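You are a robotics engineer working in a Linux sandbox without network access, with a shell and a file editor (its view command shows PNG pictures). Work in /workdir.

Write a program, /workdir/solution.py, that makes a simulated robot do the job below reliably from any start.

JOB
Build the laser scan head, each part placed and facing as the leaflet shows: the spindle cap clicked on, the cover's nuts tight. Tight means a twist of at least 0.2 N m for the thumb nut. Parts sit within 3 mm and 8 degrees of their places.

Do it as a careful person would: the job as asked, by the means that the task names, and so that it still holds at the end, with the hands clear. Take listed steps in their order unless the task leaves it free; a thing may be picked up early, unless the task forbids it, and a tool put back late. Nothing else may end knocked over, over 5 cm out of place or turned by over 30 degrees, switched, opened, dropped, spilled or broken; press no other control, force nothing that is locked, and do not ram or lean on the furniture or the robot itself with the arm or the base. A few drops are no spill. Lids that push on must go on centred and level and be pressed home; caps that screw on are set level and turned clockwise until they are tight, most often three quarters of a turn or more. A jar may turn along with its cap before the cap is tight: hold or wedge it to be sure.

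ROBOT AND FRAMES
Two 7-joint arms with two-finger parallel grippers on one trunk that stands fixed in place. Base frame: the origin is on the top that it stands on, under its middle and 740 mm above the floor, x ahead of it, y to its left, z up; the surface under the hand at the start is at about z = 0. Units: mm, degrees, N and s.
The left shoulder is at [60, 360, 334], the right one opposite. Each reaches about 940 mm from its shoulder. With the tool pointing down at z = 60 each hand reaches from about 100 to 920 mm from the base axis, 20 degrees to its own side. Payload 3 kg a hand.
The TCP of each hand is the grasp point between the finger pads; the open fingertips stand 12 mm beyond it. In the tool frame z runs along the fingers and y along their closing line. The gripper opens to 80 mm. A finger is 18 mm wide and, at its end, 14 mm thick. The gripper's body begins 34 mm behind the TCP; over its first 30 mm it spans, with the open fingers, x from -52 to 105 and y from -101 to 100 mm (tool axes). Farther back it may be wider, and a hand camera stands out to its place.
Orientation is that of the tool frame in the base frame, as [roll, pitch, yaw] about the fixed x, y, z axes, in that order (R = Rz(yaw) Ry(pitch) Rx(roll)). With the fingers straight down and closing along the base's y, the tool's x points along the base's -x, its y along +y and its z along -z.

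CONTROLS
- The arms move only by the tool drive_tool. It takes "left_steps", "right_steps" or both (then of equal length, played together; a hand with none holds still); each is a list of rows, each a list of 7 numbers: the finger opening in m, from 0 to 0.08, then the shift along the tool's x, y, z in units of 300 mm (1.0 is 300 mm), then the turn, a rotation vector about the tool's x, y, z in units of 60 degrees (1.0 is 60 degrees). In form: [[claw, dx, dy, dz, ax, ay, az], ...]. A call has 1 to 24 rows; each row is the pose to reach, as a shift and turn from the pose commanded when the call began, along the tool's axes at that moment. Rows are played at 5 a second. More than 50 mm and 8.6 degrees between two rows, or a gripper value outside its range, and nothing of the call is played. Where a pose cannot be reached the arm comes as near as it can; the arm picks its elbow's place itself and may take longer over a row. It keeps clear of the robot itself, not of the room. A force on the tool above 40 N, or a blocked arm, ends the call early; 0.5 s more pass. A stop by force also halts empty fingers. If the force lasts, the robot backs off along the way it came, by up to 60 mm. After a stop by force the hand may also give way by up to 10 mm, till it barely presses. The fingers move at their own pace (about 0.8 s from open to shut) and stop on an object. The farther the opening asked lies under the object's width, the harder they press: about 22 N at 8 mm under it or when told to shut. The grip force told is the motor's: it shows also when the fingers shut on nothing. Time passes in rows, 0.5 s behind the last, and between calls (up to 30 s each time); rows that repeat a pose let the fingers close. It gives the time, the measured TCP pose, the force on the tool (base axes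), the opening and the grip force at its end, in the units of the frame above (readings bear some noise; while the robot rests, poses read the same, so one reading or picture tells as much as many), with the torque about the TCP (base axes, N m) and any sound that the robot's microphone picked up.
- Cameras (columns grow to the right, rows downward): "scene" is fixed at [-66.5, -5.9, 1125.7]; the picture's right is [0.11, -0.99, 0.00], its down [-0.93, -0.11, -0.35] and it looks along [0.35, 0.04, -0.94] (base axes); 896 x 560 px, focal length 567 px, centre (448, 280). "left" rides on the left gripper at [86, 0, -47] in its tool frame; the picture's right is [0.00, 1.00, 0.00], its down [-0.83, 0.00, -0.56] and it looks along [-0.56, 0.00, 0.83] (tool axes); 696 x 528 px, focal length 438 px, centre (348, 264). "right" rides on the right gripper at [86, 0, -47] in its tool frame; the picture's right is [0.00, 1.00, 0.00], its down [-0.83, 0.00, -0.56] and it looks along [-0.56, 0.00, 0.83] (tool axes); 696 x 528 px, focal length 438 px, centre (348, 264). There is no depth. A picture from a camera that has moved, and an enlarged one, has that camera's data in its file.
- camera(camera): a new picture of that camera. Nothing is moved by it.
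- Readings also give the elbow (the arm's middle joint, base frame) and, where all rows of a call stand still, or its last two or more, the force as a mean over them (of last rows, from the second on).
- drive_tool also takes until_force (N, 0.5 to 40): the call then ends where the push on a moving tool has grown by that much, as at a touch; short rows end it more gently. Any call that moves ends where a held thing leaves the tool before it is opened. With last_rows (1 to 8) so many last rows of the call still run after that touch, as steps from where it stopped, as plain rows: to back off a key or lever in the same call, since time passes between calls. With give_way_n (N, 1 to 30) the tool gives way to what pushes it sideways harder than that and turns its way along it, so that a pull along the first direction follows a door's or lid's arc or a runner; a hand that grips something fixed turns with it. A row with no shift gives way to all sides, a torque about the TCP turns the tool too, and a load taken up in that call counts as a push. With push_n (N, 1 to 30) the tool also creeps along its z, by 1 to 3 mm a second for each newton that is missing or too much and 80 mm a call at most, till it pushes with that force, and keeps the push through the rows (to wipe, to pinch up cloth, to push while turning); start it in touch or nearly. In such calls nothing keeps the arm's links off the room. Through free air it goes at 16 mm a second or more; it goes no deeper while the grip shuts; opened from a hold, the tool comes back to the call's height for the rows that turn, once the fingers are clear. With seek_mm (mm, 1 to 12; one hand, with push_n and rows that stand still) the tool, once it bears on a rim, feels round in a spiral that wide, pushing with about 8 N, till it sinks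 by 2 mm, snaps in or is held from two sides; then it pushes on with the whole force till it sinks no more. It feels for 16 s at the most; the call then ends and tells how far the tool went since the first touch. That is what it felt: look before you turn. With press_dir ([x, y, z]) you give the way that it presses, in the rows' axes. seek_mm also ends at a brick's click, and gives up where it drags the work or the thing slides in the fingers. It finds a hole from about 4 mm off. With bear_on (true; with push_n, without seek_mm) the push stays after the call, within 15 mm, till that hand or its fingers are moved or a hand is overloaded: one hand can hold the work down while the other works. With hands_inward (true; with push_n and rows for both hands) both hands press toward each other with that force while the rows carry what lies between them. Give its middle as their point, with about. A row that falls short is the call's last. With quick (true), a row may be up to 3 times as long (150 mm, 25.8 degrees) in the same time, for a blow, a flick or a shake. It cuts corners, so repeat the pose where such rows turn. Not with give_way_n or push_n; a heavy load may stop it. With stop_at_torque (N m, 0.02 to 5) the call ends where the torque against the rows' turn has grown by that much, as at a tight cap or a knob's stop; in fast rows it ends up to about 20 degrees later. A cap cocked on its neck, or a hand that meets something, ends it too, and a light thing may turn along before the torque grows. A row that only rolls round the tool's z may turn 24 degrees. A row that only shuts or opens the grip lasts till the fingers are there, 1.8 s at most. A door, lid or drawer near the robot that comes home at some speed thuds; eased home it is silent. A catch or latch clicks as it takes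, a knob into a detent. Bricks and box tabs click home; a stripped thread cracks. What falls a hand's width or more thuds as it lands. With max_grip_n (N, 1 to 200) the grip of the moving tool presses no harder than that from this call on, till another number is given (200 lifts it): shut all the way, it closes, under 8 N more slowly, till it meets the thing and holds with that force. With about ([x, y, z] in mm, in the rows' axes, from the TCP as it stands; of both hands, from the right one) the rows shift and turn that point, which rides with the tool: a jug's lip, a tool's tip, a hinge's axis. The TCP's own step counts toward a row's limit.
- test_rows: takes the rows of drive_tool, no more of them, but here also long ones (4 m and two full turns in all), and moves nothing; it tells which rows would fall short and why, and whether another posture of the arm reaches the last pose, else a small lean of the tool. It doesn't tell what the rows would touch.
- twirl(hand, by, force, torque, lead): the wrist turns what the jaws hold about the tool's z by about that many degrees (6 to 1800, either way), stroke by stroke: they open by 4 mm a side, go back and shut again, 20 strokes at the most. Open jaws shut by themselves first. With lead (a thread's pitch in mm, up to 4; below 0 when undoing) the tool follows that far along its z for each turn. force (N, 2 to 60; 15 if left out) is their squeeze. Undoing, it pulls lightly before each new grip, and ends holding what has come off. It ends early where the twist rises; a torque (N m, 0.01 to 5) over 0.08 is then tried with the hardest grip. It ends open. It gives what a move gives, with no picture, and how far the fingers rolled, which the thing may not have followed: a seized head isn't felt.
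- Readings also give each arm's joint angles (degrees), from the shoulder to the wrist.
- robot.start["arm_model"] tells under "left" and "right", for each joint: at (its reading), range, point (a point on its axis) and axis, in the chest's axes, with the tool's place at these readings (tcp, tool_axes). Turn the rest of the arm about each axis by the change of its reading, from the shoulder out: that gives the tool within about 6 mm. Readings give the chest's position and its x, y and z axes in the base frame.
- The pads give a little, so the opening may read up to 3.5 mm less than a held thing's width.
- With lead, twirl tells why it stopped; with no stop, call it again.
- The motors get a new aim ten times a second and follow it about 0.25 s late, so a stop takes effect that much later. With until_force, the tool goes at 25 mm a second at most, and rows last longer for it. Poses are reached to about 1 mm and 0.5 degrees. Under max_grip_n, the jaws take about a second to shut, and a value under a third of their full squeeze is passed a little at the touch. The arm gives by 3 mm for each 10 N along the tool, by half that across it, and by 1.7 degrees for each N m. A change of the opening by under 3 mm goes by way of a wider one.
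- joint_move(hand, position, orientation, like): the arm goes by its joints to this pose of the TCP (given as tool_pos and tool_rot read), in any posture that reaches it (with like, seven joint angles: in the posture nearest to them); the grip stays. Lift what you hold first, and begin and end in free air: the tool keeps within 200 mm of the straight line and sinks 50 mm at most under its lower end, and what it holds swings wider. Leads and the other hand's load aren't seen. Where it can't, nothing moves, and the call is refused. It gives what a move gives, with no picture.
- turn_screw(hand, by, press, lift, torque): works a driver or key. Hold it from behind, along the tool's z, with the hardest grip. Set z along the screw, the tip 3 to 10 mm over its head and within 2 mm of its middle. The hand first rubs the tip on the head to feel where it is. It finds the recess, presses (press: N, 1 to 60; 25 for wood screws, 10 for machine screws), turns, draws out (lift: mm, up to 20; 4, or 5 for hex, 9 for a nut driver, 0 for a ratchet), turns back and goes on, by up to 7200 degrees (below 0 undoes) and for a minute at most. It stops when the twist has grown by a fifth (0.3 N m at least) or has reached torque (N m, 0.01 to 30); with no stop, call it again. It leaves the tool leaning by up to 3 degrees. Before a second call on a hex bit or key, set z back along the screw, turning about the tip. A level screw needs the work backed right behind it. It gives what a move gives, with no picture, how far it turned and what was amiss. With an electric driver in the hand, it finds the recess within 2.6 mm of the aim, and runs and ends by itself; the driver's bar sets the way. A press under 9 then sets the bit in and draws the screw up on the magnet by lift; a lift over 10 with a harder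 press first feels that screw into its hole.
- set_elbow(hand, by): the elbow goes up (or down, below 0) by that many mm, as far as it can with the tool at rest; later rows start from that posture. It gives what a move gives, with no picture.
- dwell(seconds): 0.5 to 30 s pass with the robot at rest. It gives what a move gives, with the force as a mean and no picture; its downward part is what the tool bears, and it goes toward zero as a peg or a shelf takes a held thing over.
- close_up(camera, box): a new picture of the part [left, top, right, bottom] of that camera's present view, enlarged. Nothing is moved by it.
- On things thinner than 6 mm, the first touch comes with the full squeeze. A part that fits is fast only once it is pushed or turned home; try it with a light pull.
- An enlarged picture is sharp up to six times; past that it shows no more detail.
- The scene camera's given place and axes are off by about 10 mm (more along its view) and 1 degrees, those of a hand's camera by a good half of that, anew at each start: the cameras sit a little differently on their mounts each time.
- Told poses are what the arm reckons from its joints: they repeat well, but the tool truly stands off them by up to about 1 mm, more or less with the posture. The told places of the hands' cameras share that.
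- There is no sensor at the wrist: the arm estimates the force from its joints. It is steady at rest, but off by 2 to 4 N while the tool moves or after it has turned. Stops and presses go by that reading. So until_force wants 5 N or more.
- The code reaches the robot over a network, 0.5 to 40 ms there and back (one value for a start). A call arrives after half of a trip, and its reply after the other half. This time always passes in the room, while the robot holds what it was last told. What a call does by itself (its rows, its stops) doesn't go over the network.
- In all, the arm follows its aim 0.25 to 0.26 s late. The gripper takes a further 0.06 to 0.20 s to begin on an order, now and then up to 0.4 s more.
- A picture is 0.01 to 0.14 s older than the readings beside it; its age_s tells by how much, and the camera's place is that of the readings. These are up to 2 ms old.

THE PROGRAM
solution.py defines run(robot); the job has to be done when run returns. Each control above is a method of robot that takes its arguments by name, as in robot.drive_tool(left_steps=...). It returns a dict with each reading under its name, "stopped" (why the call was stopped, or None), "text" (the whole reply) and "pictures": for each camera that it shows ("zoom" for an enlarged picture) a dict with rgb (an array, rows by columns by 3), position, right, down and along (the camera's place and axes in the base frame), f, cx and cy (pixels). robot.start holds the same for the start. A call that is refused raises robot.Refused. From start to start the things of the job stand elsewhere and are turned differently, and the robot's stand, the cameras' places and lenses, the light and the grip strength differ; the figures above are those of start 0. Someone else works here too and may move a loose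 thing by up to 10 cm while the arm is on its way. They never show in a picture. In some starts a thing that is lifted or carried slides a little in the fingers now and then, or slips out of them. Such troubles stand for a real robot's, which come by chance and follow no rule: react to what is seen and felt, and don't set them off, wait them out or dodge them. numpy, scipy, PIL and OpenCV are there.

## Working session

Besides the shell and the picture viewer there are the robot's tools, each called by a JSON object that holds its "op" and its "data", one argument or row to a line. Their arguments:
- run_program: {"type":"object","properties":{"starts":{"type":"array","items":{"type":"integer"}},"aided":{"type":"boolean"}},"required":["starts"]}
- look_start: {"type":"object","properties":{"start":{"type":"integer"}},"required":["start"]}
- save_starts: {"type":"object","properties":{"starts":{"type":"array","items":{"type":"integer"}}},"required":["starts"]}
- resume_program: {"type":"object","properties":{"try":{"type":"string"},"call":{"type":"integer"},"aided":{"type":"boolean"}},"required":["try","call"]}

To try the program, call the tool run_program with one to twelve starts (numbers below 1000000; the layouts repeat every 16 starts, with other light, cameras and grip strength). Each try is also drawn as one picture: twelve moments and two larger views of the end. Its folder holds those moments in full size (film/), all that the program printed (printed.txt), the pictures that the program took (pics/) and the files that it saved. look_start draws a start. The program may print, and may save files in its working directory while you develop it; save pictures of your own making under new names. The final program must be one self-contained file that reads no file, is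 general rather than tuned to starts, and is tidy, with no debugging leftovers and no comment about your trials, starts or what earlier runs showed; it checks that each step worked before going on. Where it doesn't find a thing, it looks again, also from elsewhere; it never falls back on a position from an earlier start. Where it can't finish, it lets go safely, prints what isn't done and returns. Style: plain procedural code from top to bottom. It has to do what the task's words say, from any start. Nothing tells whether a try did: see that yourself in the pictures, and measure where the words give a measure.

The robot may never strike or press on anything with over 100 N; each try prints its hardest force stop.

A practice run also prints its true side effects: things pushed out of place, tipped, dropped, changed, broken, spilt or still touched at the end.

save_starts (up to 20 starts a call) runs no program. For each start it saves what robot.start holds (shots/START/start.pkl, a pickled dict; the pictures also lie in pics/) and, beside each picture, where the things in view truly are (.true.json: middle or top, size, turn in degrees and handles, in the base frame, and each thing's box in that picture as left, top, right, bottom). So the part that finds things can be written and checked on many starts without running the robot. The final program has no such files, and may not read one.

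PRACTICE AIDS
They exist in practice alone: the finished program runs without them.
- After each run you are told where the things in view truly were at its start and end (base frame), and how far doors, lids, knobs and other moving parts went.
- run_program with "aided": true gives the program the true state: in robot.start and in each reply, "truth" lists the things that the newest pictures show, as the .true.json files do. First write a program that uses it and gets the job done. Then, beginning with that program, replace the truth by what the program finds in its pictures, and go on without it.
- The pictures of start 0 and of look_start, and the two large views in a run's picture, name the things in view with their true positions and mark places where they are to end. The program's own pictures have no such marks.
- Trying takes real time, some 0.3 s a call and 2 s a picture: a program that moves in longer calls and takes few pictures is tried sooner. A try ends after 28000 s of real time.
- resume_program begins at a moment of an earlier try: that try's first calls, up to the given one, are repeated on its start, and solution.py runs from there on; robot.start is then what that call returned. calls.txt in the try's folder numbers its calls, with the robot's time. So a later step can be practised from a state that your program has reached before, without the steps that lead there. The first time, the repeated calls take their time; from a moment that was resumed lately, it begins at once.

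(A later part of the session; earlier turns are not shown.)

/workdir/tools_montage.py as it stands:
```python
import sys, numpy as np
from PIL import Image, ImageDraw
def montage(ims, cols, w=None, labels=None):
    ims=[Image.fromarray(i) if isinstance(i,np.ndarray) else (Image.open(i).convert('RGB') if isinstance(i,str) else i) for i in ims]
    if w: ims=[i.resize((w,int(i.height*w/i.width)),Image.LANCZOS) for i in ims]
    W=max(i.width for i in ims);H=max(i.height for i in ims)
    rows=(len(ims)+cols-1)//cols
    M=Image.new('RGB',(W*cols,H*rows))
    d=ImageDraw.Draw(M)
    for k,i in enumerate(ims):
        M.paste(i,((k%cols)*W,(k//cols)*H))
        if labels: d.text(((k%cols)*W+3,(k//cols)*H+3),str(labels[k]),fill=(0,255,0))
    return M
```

View /workdir/view/m1.png

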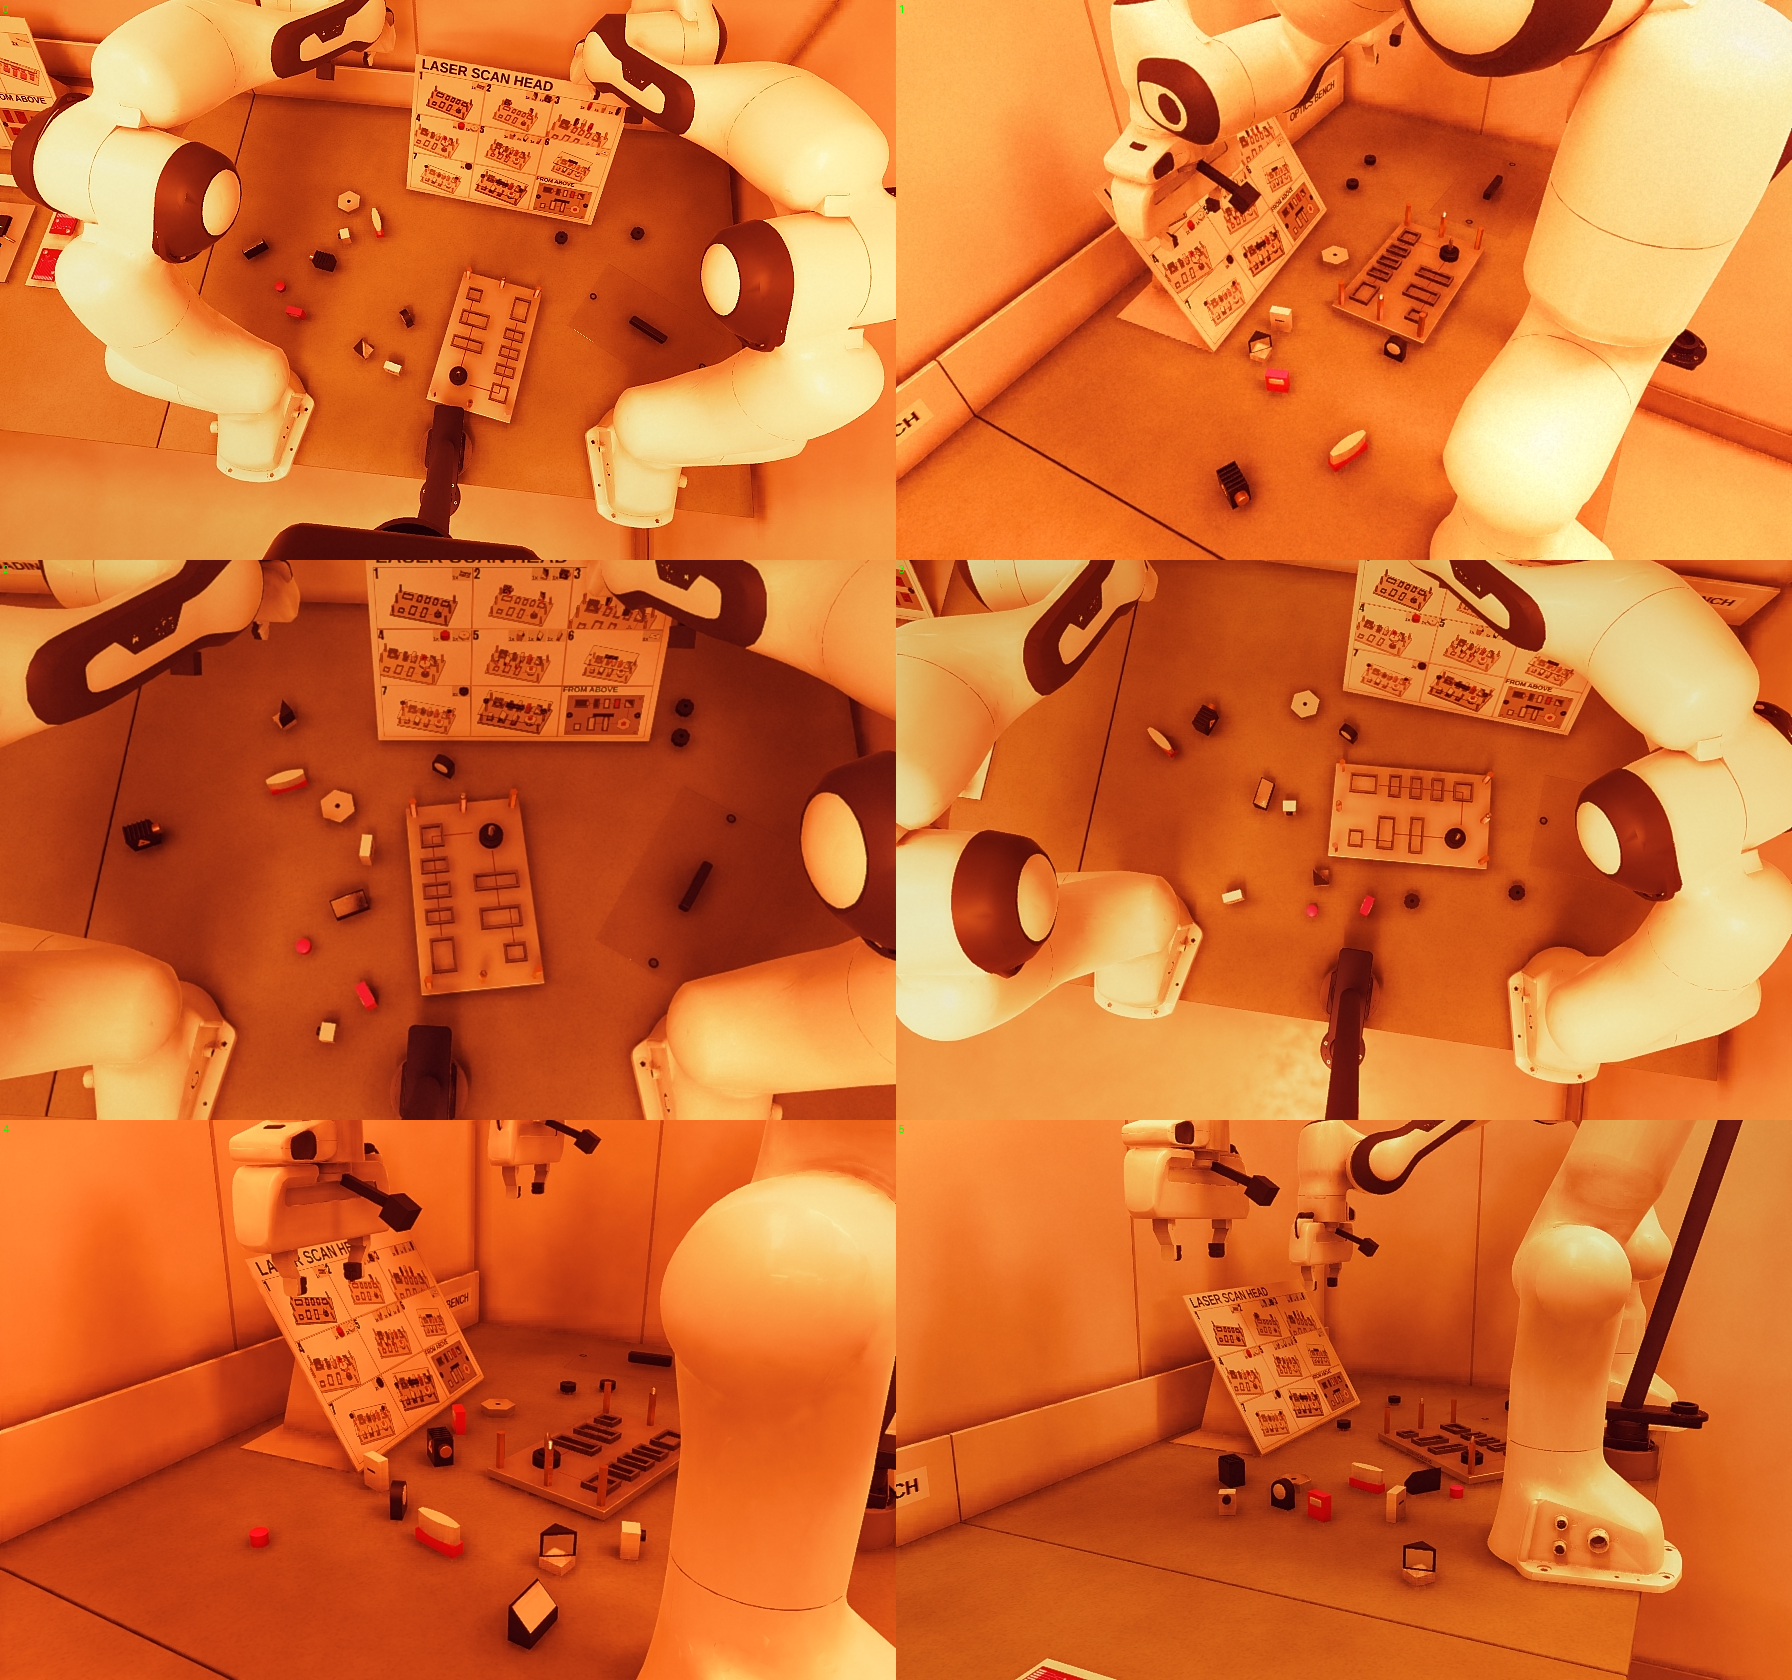

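View /workdir/view/m2.png

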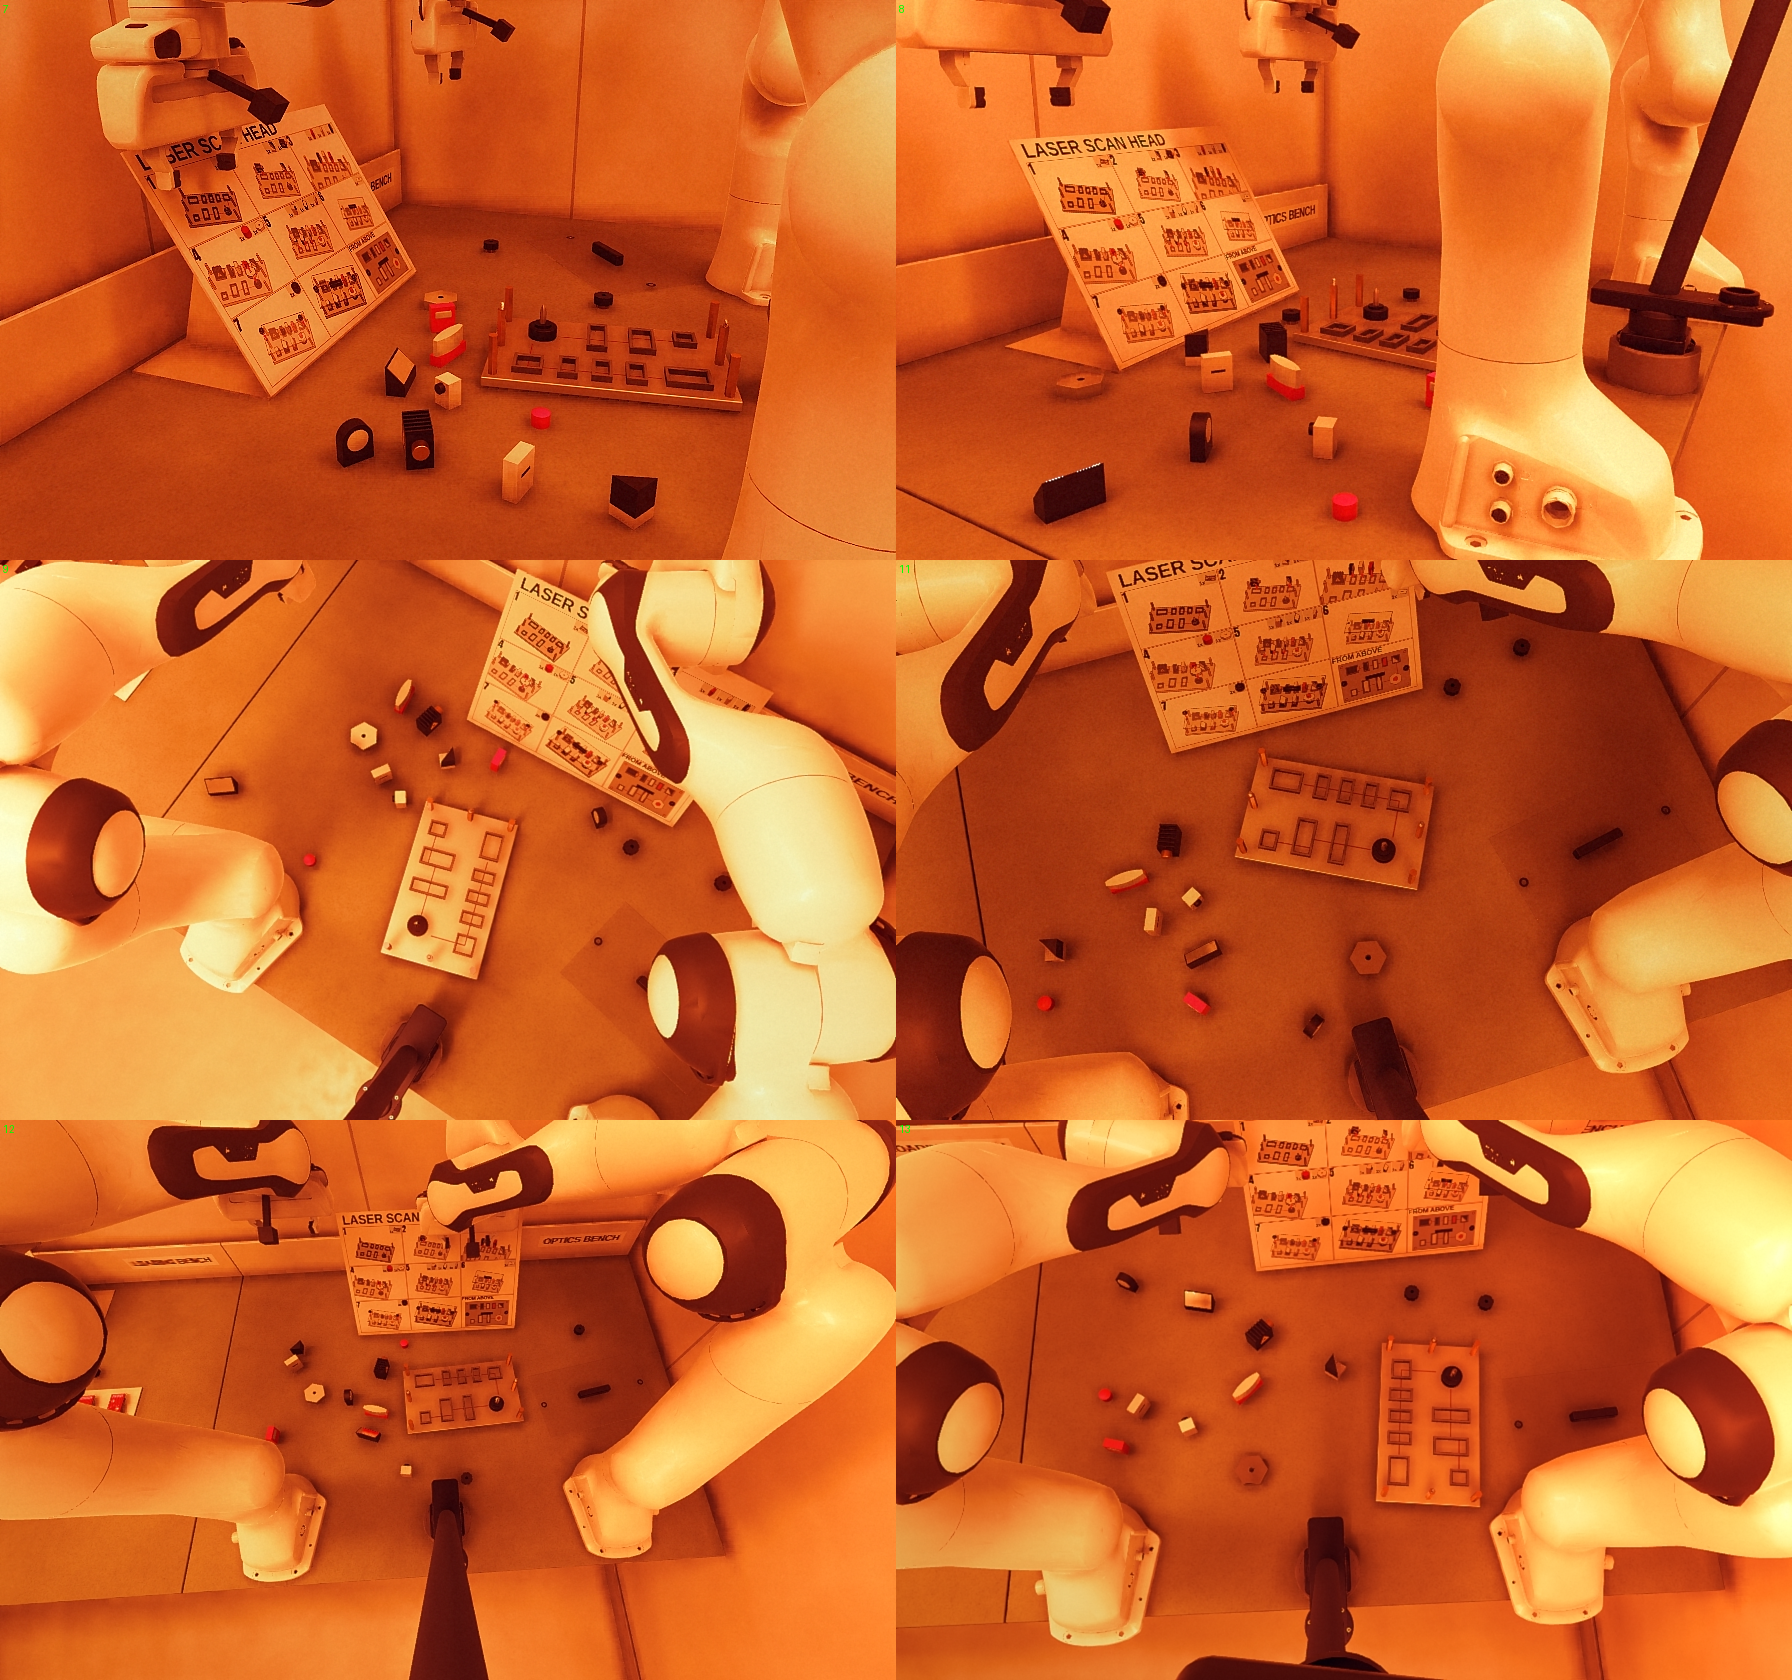

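```bash
cd /workdir; cat > solution.py <<'E'
import numpy as np, pickle
from PIL import Image
def run(robot):
    print([a for a in dir(robot) if not a.startswith('_')])
    r=robot.drive_tool(right_steps=[[0.08,0.1*i*0.5,-0.1*i,-0.02*i,0,0,0] for i in range(1,9)])
    print(r.keys(), r['pictures'].keys()); print(r['text'])
    r=robot.camera(camera='scene'); print(r['text'], r.keys())
    x0,y0,x1,y1=370,0,672,185
    for i in range(3):
        for j in range(3):
            b=[x0+j*98,y0+i*58,x0+j*98+112,y0+i*58+70]
            r=robot.close_up(camera='scene',box=b)
            p=r['pictures']['zoom']
            print({k:(v.shape if k=='rgb' else v) for k,v in p.items()}, r.get('t'))
    print(r['text'])
E
```

```text
(no output)
```

{"op": "run_program", "data": {
  "starts": [2]
}}

```text
start 2: the program ran to its end; ended at 2 s after 11 calls; force stops 0; side effects: none; picture: runs/003_start2/film.png
truly, at the start (base frame, mm): scan head chassis middle [275.0, -46.0, 36.0], turned 8.0 degrees; laser module middle [341.0, 439.0, 21.0], turned -67.0 degrees; collimator lens middle [471.0, 5.0, 21.0], turned -27.0 degrees; slit plate middle [329.0, 109.0, 21.0], turned 87.0 degrees; beam shaper middle [119.0, 93.0, 18.0], turned -57.0 degrees; corner mirror middle [547.0, 260.0, 20.0], turned -137.0 degrees; scan lens middle [436.0, 240.0, 18.0], turned -159.0 degrees; sloped mirror middle [247.0, 127.0, 18.0], turned -156.0 degrees; beam sensor middle [69.0, 142.0, 16.0], turned 85.0 degrees; polygon mirror middle [400.0, 161.0, 7.0], turned -15.0 degrees; clear cover middle [297.0, -364.0, 12.0], turned 151.0 degrees; spindle cap middle [186.0, 188.0, 8.0], turned 152.0 degrees; thumb nut middle [591.0, -367.0, 9.0], turned -6.0 degrees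; thumb nut middle [538.0, -358.0, 9.0], turned 77.0 degrees; leaflet middle [622.0, -97.0, 133.0], turned -88.0 degrees
truly, at the end (base frame, mm): scan head chassis middle [275.0, -46.0, 36.0], turned 8.0 degrees; laser module middle [341.0, 439.0, 21.0], turned -67.0 degrees; collimator lens middle [471.0, 5.0, 21.0], turned -27.0 degrees; slit plate middle [329.0, 109.0, 21.0], turned 87.0 degrees; beam shaper middle [119.0, 93.0, 18.0], turned -57.0 degrees; corner mirror middle [547.0, 260.0, 20.0], turned -137.0 degrees; scan lens middle [436.0, 240.0, 18.0], turned -159.0 degrees; sloped mirror middle [247.0, 127.0, 18.0], turned -156.0 degrees; beam sensor middle [69.0, 142.0, 16.0], turned 85.0 degrees; polygon mirror middle [400.0, 161.0, 7.0], turned -15.0 degrees; clear cover middle [297.0, -364.0, 12.0], turned 151.0 degrees; spindle cap middle [186.0, 188.0, 8.0], turned 152.0 degrees; thumb nut middle [591.0, -367.0, 9.0], turned -6.0 degrees; thumb nut middle [538.0, -358.0, 9.0], turned 77.0 degrees
 0.0], [0.0, 0.0, 1.0]]
taken dict_keys(['stopped', 'text', 'taken', 'pictures'])
{'position': array([ -56.5,  -34.4, 1081.2]), 'right': array([ 0.0547, -0.9985,  0.    ]), 'down': array([-0.9379, -0.0513, -0.343 ]), 'along': array([ 0.3425,  0.0187, -0.9393]), 'f': 6154.3, 'cx': 624.0, 'cy': 2240.0, 'age_s': 0.053, 'rgb': (560, 896, 3)} None
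{'position': array([ -56.5,  -34.4, 1081.2]), 'right': array([ 0.0547, -0.9985,  0.    ]), 'down': array([-0.9379, -0.0513, -0.343 ]), 'along': array([ 0.3425,  0.0187, -0.9393]), 'f': 6154.3, 'cx': -160.0, 'cy': 2240.0, 'age_s': 0.05, 'rgb': (560, 896, 3)} None
{'position': array([ -56.5,  -34.4, 1081.2]), 'right': array([ 0.0547, -0.9985,  0.    ]), 'down': array([-0.9379, -0.0513, -0.343 ]), 'along': array([ 0.3425,  0.0187, -0.9393]), 'f': 6154.3, 'cx': -944.0, 'cy': 2240.0, 'age_s': 0.036, 'rgb': (560, 896, 3)} None
{'position': array([ -56.5,  -34.4, 1081.2]), 'right': array([ 0.0547, -0.9985,  0.    ]), 'down': array([-0.9379, -0.0513, -0.343 ]), 'along': array([ 0.3425,  0.0187, -0.9393]), 'f': 6154.3, 'cx': 624.0, 'cy': 1776.0, 'age_s': 0.023, 'rgb': (560, 896, 3)} None
{'position': array([ -56.5,  -34.4, 1081.2]), 'right': array([ 0.0547, -0.9985,  0.    ]), 'down': array([-0.9379, -0.0513, -0.343 ]), 'along': array([ 0.3425,  0.0187, -0.9393]), 'f': 6154.3, 'cx': -160.0, 'cy': 1776.0, 'age_s': 0.053, 'rgb': (560, 896, 3)} None
{'position': array([ -56.5,  -34.4, 1081.2]), 'right': array([ 0.0547, -0.9985,  0.    ]), 'down': array([-0.9379, -0.0513, -0.343 ]), 'along': array([ 0.3425,  0.0187, -0.9393]), 'f': 6154.3, 'cx': -944.0, 'cy': 1776.0, 'age_s': 0.049, 'rgb': (560, 896, 3)} None
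{'position': array([ -56.5,  -34.4, 1081.2]), 'right': array([ 0.0547, -0.9985,  0.    ]), 'down': array([-0.9379, -0.0513, -0.343 ]), 'along': array([ 0.3425,  0.0187, -0.9393]), 'f': 6154.3, 'cx': 624.0, 'cy': 1312.0, 'age_s': 0.046, 'rgb': (560, 896, 3)} None
{'position': array([ -56.5,  -34.4, 1081.2]), 'right': array([ 0.0547, -0.9985,  0.    ]), 'down': array([-0.9379, -0.0513, -0.343 ]), 'along': array([ 0.3425,  0.0187, -0.9393]), 'f': 6154.3, 'cx': -160.0, 'cy': 1312.0, 'age_s': 0.042, 'rgb': (560, 896, 3)} None
{'position': array([ -56.5,  -34.4, 1081.2]), 'right': array([ 0.0547, -0.9985,  0.    ]), 'down': array([-0.9379, -0.0513, -0.343 ]), 'along': array([ 0.3425,  0.0187, -0.9393]), 'f': 6154.3, 'cx': -944.0, 'cy': 1312.0, 'age_s': 0.039, 'rgb': (560, 896, 3)} None
8.00 times; it has an f, cx and cy of its own
```

```bash
cd /workdir; ls -R runs/003_start2 | head -60; cat runs/003_start2/calls.txt; head -c 3000 runs/003_start2/printed.txt; python3 -c "
from tools_montage import *
import glob
f=sorted(glob.glob('runs/003_start2/pics/*zoom*.png'));print(f)
ims=[Image.open(x).convert('RGB') for x in f]
M=Image.new('RGB',(784*2+896,464*2+560))
for k,i in enumerate(ims): M.paste(i,((k%3)*784,(k//3)*464))
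M.save('view/leaf.png')
"
```

```text
runs/003_start2:
calls.txt
film
film.png
pics
printed.txt
solution.py

runs/003_start2/film:
00_0s.png
01_0s.png
02_0s.png
03_2s.png
04_2s.png
05_2s.png
06_2s.png
07_2s.png
08_2s.png
09_2s.png
10_2s.png
11_2s.png

runs/003_start2/pics:
000_left.json
000_left.png
000_right.json
000_right.png
000_scene.json
000_scene.png
002_scene.json
002_scene.png
003_zoom.json
003_zoom.png
004_zoom.json
004_zoom.png
005_zoom.json
005_zoom.png
006_zoom.json
006_zoom.png
007_zoom.json
007_zoom.png
008_zoom.json
008_zoom.png
009_zoom.json
009_zoom.png
010_zoom.json
010_zoom.png
011_zoom.json
011_zoom.png
1 2.1 s drive_tool
2 2.2 s camera
3 2.2 s close_up
4 2.2 s close_up
5 2.2 s close_up
6 2.3 s close_up
7 2.3 s close_up
8 2.3 s close_up
9 2.4 s close_up
10 2.4 s close_up
11 2.4 s close_up
['Refused', 'start']
dict_keys(['stopped', 'text', 't', 'left_tool_pos', 'left_tool_rot', 'left_wrist_force', 'left_moment', 'left_grip_width', 'left_gripper_force', 'left_joint angles', 'left_elbow', 'right_tool_pos', 'right_tool_rot', 'right_wrist_force', 'right_moment', 'right_grip_width', 'right_gripper_force', 'right_joint angles', 'right_elbow', "right joints allow a turn about the tool's z of", 'chest position', 'chest axes', 'pictures']) dict_keys([])
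t: 2.1
left_tool_pos: [477.8, 256.4, 339.0]
left_tool_rot: [-179.9, 0.2, -180.0]
left_wrist_force: [-0.6, 0.5, 0.0]
left_moment: [-0.01, -0.04, -0.01]
left_grip_width: 80.1
left_gripper_force: 0.1
left_joint angles: [8.2, -20.8, 5.3, 139.5, 2.2, 60.9, 12.2]
left_elbow: [23.9, 357.1, 659.0]
right_tool_pos: [448.2, -505.4, 330.1]
right_tool_rot: [179.9, 0.0, -179.9]
right_wrist_force: [0.7, 1.3, 2.0]
right_moment: [-0.06, -0.18, -0.04]
right_grip_width: 80.1
right_gripper_force: 0.0
right_joint angles: [-7.2, -23.5, -12.6, 142.8, -5.6, 60.3, -16.0]
right_elbow: [6.0, -371.0, 656.0]
right joints allow a turn about the tool's z of: [190.0, -240.0]
chest position: [-0.0, 0.0, 334.0]
chest axes: [[1.0, -0.0001, 0.0], [0.0001, 1.0, 0.0], [0.0, 0.0, 1.0]]
taken dict_keys(['stopped', 'text', 'taken', 'pictures'])
{'position': array([ -56.5,  -34.4, 1081.2]), 'right': array([ 0.0547, -0.9985,  0.    ]), 'down': array([-0.9379, -0.0513, -0.343 ]), 'along': array([ 0.3425,  0.0187, -0.9393]), 'f': 6154.3, 'cx': 624.0, 'cy': 2240.0, 'age_s': 0.053, 'rgb': (560, 896, 3)} None
{'position': array([ -56.5,  -34.4, 1081.2]), 'right': array([ 0.0547, -0.9985,  0.    ]), 'down': array([-0.9379, -0.0513, -0.343 ]), 'along': array([ 0.3425,  0.0187, -0.9393]), 'f': 6154.3, 'cx': -160.0, 'cy': 2240.0, 'age_s': 0.05, 'rgb': (560, 896, 3)} None
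{'position': array([ -56.5,  -34.4, 1081.2]), 'right': array([ 0.0547, -0.9985,  0.    ]), 'down': array([-0.9379, -0.0513, -0.343 ]), 'along': array([ 0.3425,  0.0187, -0.9393]), 'f': 6154.3, 'cx': -944.0, 'cy': 2240.0, 'age_s': 0.036, 'rgb': (560, 896, 3)} None
{'position': array([ -56.5,  -34.4, 1081.2]), 'right': array([ 0.0547, -0.9985,  0.    ]), 'down': array([-0.9379, -0.0513, -0.343 ]), 'along': array([ 0.3425,  0.0187, -0.9393]), 'f': 6154.3, 'cx': 624.0, 'cy': 1776.0, 'age_s': 0.023, 'rgb': (560, 896, 3)} None
{'position': array([ -56.5,  -34.4, 1081.2]), 'right': array([ 0.0547, -0.9985,  0.    ]), 'down': array([-0.9379, -0.0513, -0.343 ]), 'along': array([ 0.3425,  0.0187, -0.9393]), 'f': 6154.3, 'cx': -160.0, 'cy': 1776.0, 'age_s': 0.053, 'rgb': (560, 896, 3)} None
{'position': array([ -56.5,  -34.4, 1081.2]), 'right': array([ 0.0547, -0.9985,  0.    ]), 'down': array([-0.9379, -0.0513, -0.343 ]), 'along': array([ 0.3425,  0.0187, -0.9393]), 'f': 6154.3, 'cx': -944.0, 'cy': 1776.0, 'age_s': 0.049, 'rgb': (560, 896, 3)} None
{'position': array([ -56.5,  -34.4, 1081.2]), 'right': array([ 0.0547, -0.9985,  0.    ]), 'down': array([-0.9379, -0.0513, -0.343 ]), 'alo['runs/003_start2/pics/003_zoom.png', 'runs/003_start2/pics/004_zoom.png', 'runs/003_start2/pics/005_zoom.png', 'runs/003_start2/pics/006_zoom.png', 'runs/003_start2/pics/007_zoom.png', 'runs/003_start2/pics/008_zoom.png', 'runs/003_start2/pics/009_zoom.png', 'runs/003_start2/pics/010_zoom.png', 'runs/003_start2/pics/011_zoom.png']
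```

View /workdir/view/leaf.png

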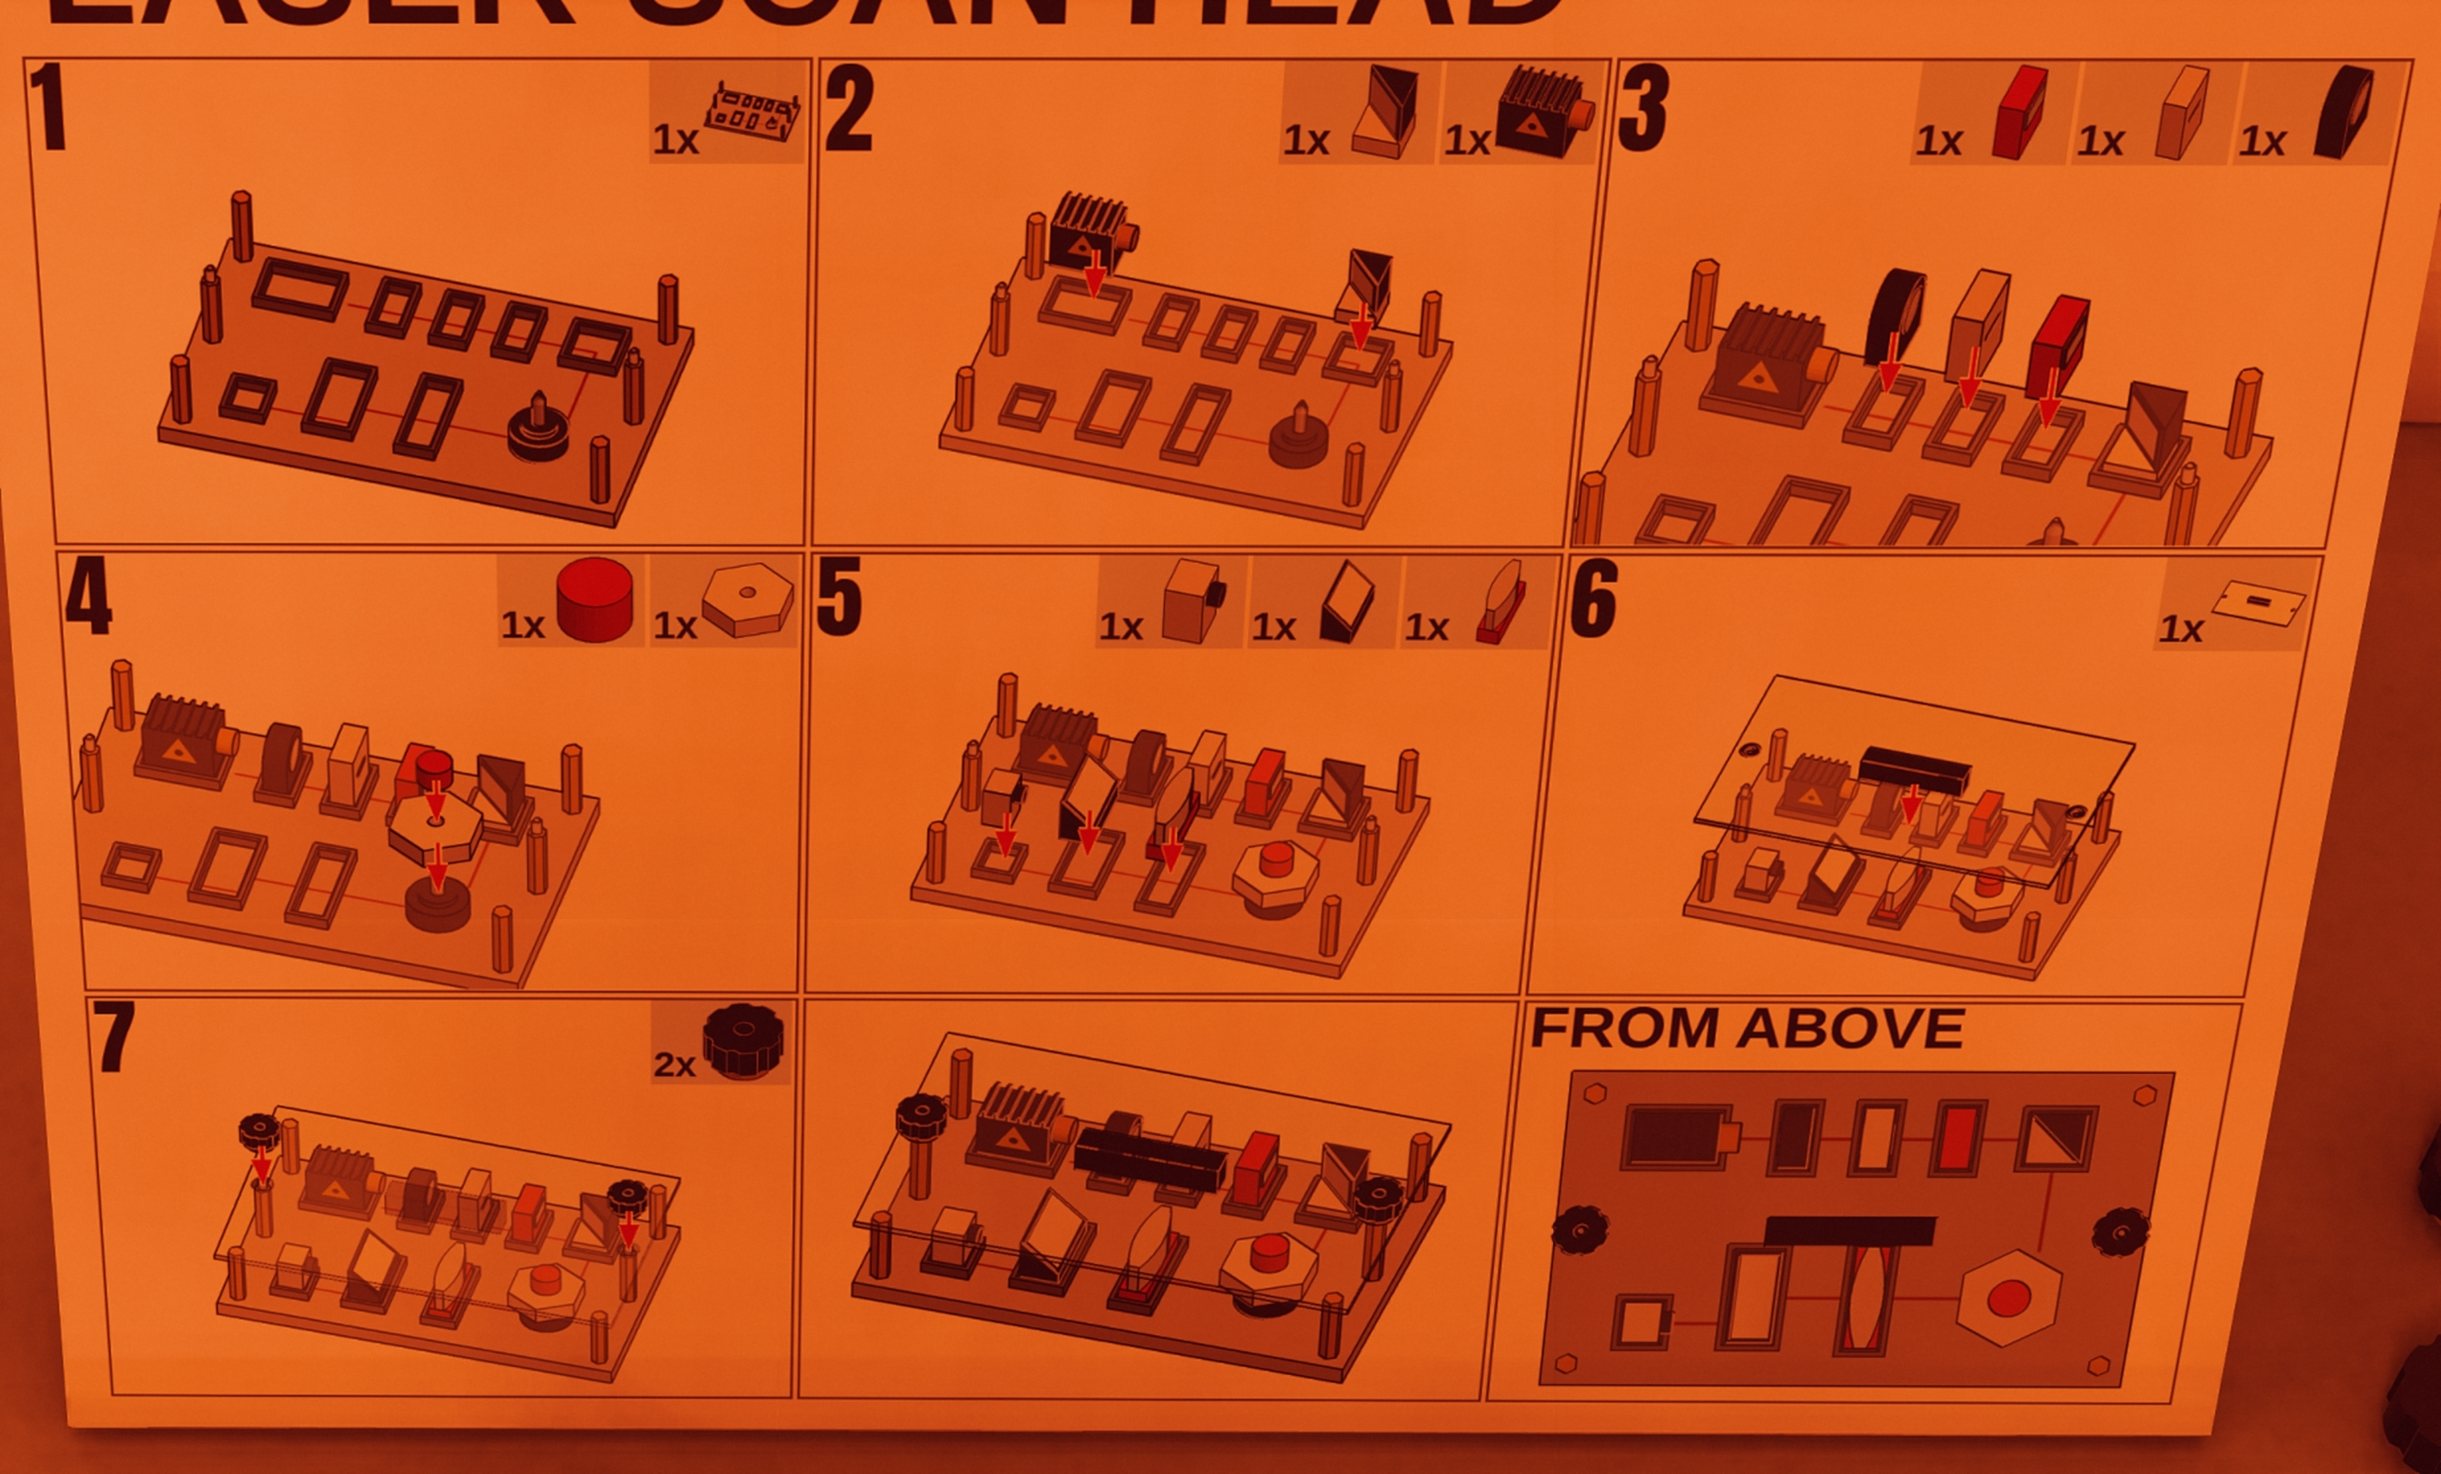

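```bash
cd /workdir
mkdir -p dev; cat > dev/xlib.py <<'E'
import numpy as np, pickle
from scipy.spatial.transform import Rotation as Rot
LOG=[]; S={}
def note(r):
    if 'left_tool_pos' in r: S['r']=r
    return r
def pose(h):
    r=S['r']; return np.array(r[h+'_tool_pos'],float), Rot.from_euler('xyz',r[h+'_tool_rot'],degrees=True).as_matrix()
def Rdown(yaw,tilt=0):
    return Rot.from_euler('z',yaw,degrees=True).as_matrix()@np.diag([1.,-1,-1])@Rot.from_euler('y',tilt,degrees=True).as_matrix()
def move(robot,h,p,R,op=None,step=45,**kw):
    if op is not None: S[h+'op']=op
    op=S.get(h+'op',80)
    while True:
        p0,R0=pose(h)
        d=R0.T@(np.array(p,float)-p0); w=Rot.from_matrix(R0.T@R).as_rotvec(degrees=True)
        n=int(max(1,np.ceil(np.linalg.norm(d)/step),np.ceil(np.linalg.norm(w)/8)))
        rows=[[op/1000,*(d*i/n/300),*(w*i/n/60)] for i in range(1,min(n,24)+1)]
        rows=[[float(v) for v in r] for r in rows]
        r=note(robot.drive_tool(**{h+'_steps':rows},**kw))
        if r['stopped']: print('STOP',r['stopped'])
        if n<=24 or r['stopped']: return r
def snap(robot,cam,tag,box=None):
    r=robot.camera(camera=cam) if box is None else robot.close_up(camera=cam,box=[int(b) for b in box])
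    p=list(r['pictures'].values())[0]
    LOG.append(dict(tag=tag,cam=cam,pic=p,read={k:v for k,v in S['r'].items() if k not in('pictures',)},truth=r.get('truth')))
    return p
def dump(): pickle.dump(LOG,open('log.pkl','wb'))
def lookpose(t,yaw,d,tilt=0):
    R=Rdown(yaw,tilt)
    return np.array(t,float)-R@(np.array([86,0,-47.])+d*np.array([-0.5616,0,0.8274])),R
def things(r):
    t=r['truth']; t=t['things'] if isinstance(t,dict) else t
    return t
E
cat dev/xlib.py > solution.py; cat >> solution.py <<'E'
def run(robot):
    note(robot.start)
    print(robot.start['truth'])
    h='left'
    move(robot,'right',[420,-480,340],Rdown(180))
    c=np.array([283,-34,10.])
    for yaw,d,tilt in [(180,330,0),(140,330,0),(100,330,0),(50,330,0),(0,330,-10),(-40,330,-10),(30,330,-34),(100,330,-34),(150,300,-34),(150,420,-20),(220,330,0)]:
        p,R=lookpose(c,yaw,d,tilt)
        if yaw==220: move(robot,h,*lookpose(c,180,330,0))
        r=move(robot,h,p,R)
        print(yaw,d,tilt,np.round(p,1),r['left_tool_pos'],r['left_tool_rot'],r['left_joint angles'],r['left_wrist_force'])
        snap(robot,h,'chassis')
        if (yaw,tilt) in ((100,-34),(100,0)):
            for b in ([0,0,348,264],[348,0,696,264],[0,264,348,528],[348,264,696,528],[174,132,522,396]): snap(robot,h,'chassis z',b)
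    print(r['text'])
    snap(robot,h,'fingers',[0,330,264,528]);snap(robot,h,'fingers',[432,330,696,528])
    dump()
E
```

```text
(no output)
```

{"op": "run_program", "data": {
  "starts": [4],
  "aided": true
}}

```text
start 4: the program ran to its end; ended at 25 s after 36 calls; force stops 0; side effects: none; picture: runs/004_start4/film.png
truly, at the start (base frame, mm): scan head chassis middle [283.0, -34.0, 36.0], turned 77.0 degrees; laser module middle [471.0, 71.0, 21.0], turned 135.0 degrees; collimator lens middle [443.0, 216.0, 21.0], turned 22.0 degrees; slit plate middle [504.0, 174.0, 21.0], turned 71.0 degrees; beam shaper middle [502.0, -34.0, 18.0], turned 39.0 degrees; corner mirror middle [245.0, 229.0, 20.0], turned -102.0 degrees; scan lens middle [368.0, 254.0, 18.0], turned 75.0 degrees; sloped mirror middle [227.0, 331.0, 18.0], turned 174.0 degrees; beam sensor middle [186.0, 170.0, 16.0], turned -163.0 degrees; polygon mirror middle [485.0, -130.0, 7.0], turned 174.0 degrees; clear cover middle [340.0, -485.0, 12.0], turned -177.0 degrees; spindle cap middle [539.0, 341.0, 8.0], turned -99.0 degrees; thumb nut middle [365.0, -308.0, 9.0], turned -4.0 degrees; thumb nut middle [420.0, -267.0, 9.0], turned -143.0 degrees; leaflet middle [655.0, -44.0, 133.0], turned -86.0 degrees
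truly, at the end (base frame, mm): scan head chassis middle [283.0, -34.0, 36.0], turned 77.0 degrees; laser module middle [471.0, 71.0, 21.0], turned 135.0 degrees; collimator lens middle [443.0, 216.0, 21.0], turned 22.0 degrees; slit plate middle [504.0, 174.0, 21.0], turned 71.0 degrees; beam shaper middle [502.0, -34.0, 18.0], turned 39.0 degrees; corner mirror middle [245.0, 229.0, 20.0], turned -102.0 degrees; scan lens middle [368.0, 254.0, 18.0], turned 75.0 degrees; sloped mirror middle [227.0, 331.0, 18.0], turned 174.0 degrees; beam sensor middle [186.0, 170.0, 16.0], turned -163.0 degrees; polygon mirror middle [485.0, -130.0, 7.0], turned 174.0 degrees; clear cover middle [340.0, -485.0, 12.0], turned -177.0 degrees; spindle cap middle [539.0, 341.0, 8.0], turned -99.0 degrees; thumb nut middle [365.0, -308.0, 9.0], turned -4.0 degrees; thumb nut middle [420.0, -267.0, 9.0], turned -143.0 degrees
, -267.0, 9.0], 'size': [27.0, 27.0, 18.0], 'yaw': -143.0, 'tilt': 0, 'foot_top_z': [0.0, 18.0]}, {'name': 'leaflet', 'centre': [655.0, -44.0, 133.0], 'size': [420.0, 193.0, 265.0], 'yaw': -86.0, 'tilt': 0, 'foot_top_z': [0.0, 265.0]}]
180 330 0 [183.7 -34.  236. ] [182.9, -33.1, 236.4] [179.8, 0.2, -179.9] [29.9, -20.5, 43.8, 150.2, 19.1, 46.6, 58.5] [0.9, -0.6, -0.5]
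140 330 0 [206.9  29.8 236. ] [207.6, 28.9, 235.6] [-179.5, -0.3, 139.7] [38.9, -27.3, 28.7, 158.8, 18.3, 47.1, 11.8] [-4.3, -3.3, 1.6]
100 330 0 [265.8  63.8 236. ] [265.9, 64.1, 236.3] [180.0, 0.0, 100.1] [40.7, -25.7, 15.5, 159.5, 9.3, 45.7, -31.6] [-5.3, -2.4, 3.7]
50 330 0 [346.8  42.1 236. ] [347.3, 42.3, 235.9] [179.7, 0.0, 49.8] [43.3, -12.5, 4.7, 148.2, 1.4, 44.0, -83.3] [-7.3, -3.8, 3.2]
0 330 -10 [420.1 -34.  215.4] [419.8, -33.6, 215.6] [-179.7, 10.2, 0.3] [43.2, 9.6, 2.5, 123.1, 8.2, 54.8, -139.3] [-7.8, -0.1, 6.1]
-40 330 -10 [ 388.  -122.1  215.4] [388.1, -121.9, 215.8] [-179.9, 10.0, -40.3] [46.0, 18.7, 9.7, 109.8, -0.6, 61.4, -164.4] [-4.8, -1.2, 3.8]
30 330 -34 [463.8  70.4 141.9] [462.8, 69.8, 141.4] [179.5, 34.0, 30.2] [29.0, 18.4, -2.0, 124.2, 33.4, 61.6, -145.2] [-7.9, -3.2, 2.0]
100 330 -34 [246.8 171.6 141.9] [287.0, 153.5, 141.4] [179.9, 34.1, 86.9] [35.0, -18.6, 4.6, 173.7, 85.1, 28.3, -132.2] [-6.4, -1.0, -0.3]
150 300 -34 [126.3  56.4 130.7] [286.2, 152.8, 141.3] [-180.0, 34.1, 87.4] [29.9, -18.8, 10.3, 173.7, 86.6, 29.7, -132.2] [-5.4, -0.3, 0.1]
150 420 -20 [ 72.   87.8 241.1] [286.3, 152.9, 141.3] [179.9, 34.1, 87.3] [30.0, -18.9, 10.3, 173.7, 86.6, 29.6, -132.3] [-5.4, -0.2, 0.1]
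220 330 0 [206.9 -97.8 236. ] [206.6, -97.9, 236.3] [180.0, -0.1, -140.3] [-13.8, -34.8, 83.1, 135.6, 42.4, 57.4, 81.3] [1.3, -0.6, -1.0]
t: 24.8
left_tool_pos: [206.6, -97.9, 236.3]
left_tool_rot: [180.0, -0.1, -140.3]
left_wrist_force: [1.3, -0.6, -1.0]
left_moment: [0.08, 0.13, -0.16]
left_grip_width: 80.0
left_gripper_force: 0.1
left_joint angles: [-13.8, -34.8, 83.1, 135.6, 42.4, 57.4, 81.3]
left_elbow: [-87.9, 238.9, 599.0]
right_tool_pos: [419.7, -480.0, 339.9]
right_tool_rot: [-180.0, 0.0, 180.0]
right_wrist_force: [-1.4, -0.8, -1.3]
right_moment: [-0.07, -0.1, -0.06]
right_grip_width: 80.0
right_gripper_force: 0.1
right_joint angles: [-5.0, -31.0, -12.4, 147.3, -7.1, 63.3, -12.4]
right_elbow: [-34.9, -368.9, 646.0]
left joints allow a turn about the tool's z of: [310.0, -40.0]
chest position: [-0.1, -0.0, 334.3]
chest axes: [[1.0, 0.0, 0.0], [0.0, 1.0, 0.0], [0.0, 0.0, 1.0]]
```

```bash
cd /workdir; ls runs/004_start4 runs/004_start4/pics | grep -v json | tr '\n' ' '; python3 -c "
from tools_montage import *
import pickle
L=pickle.load(open('runs/004_start4/log.pkl','rb'))
print(len(L)); 
print([ (i,l['tag'],l['pic']['rgb'].shape) for i,l in enumerate(L)])
montage([L[i]['pic']['rgb'] for i in (0,2,7,8,11,12)],3).save('view/a.png')
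montage([L[i]['pic']['rgb'] for i in (-2,-1)],2).save('view/b.png')
"
```

```text
runs/004_start4: calls.txt film film.png log.pkl pics printed.txt solution.py  runs/004_start4/pics: 000_left.png 000_right.png 000_scene.png 003_left.png 006_left.png 008_left.png 009_zoom.png 010_zoom.png 011_zoom.png 012_zoom.png 013_zoom.png 015_left.png 018_left.png 020_left.png 022_left.png 025_left.png 026_zoom.png 027_zoom.png 028_zoom.png 029_zoom.png 030_zoom.png 032_left.png 034_left.png 038_left.png 039_zoom.png 040_zoom.png 23
[(0, 'chassis', (528, 696, 3)), (1, 'chassis', (528, 696, 3)), (2, 'chassis', (528, 696, 3)), (3, 'chassis z', (528, 696, 3)), (4, 'chassis z', (528, 696, 3)), (5, 'chassis z', (528, 696, 3)), (6, 'chassis z', (528, 696, 3)), (7, 'chassis z', (528, 696, 3)), (8, 'chassis', (528, 696, 3)), (9, 'chassis', (528, 696, 3)), (10, 'chassis', (528, 696, 3)), (11, 'chassis', (528, 696, 3)), (12, 'chassis', (528, 696, 3)), (13, 'chassis z', (528, 696, 3)), (14, 'chassis z', (528, 696, 3)), (15, 'chassis z', (528, 696, 3)), (16, 'chassis z', (528, 696, 3)), (17, 'chassis z', (528, 696, 3)), (18, 'chassis', (528, 696, 3)), (19, 'chassis', (528, 696, 3)), (20, 'chassis', (528, 696, 3)), (21, 'fingers', (528, 696, 3)), (22, 'fingers', (528, 696, 3))]
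```

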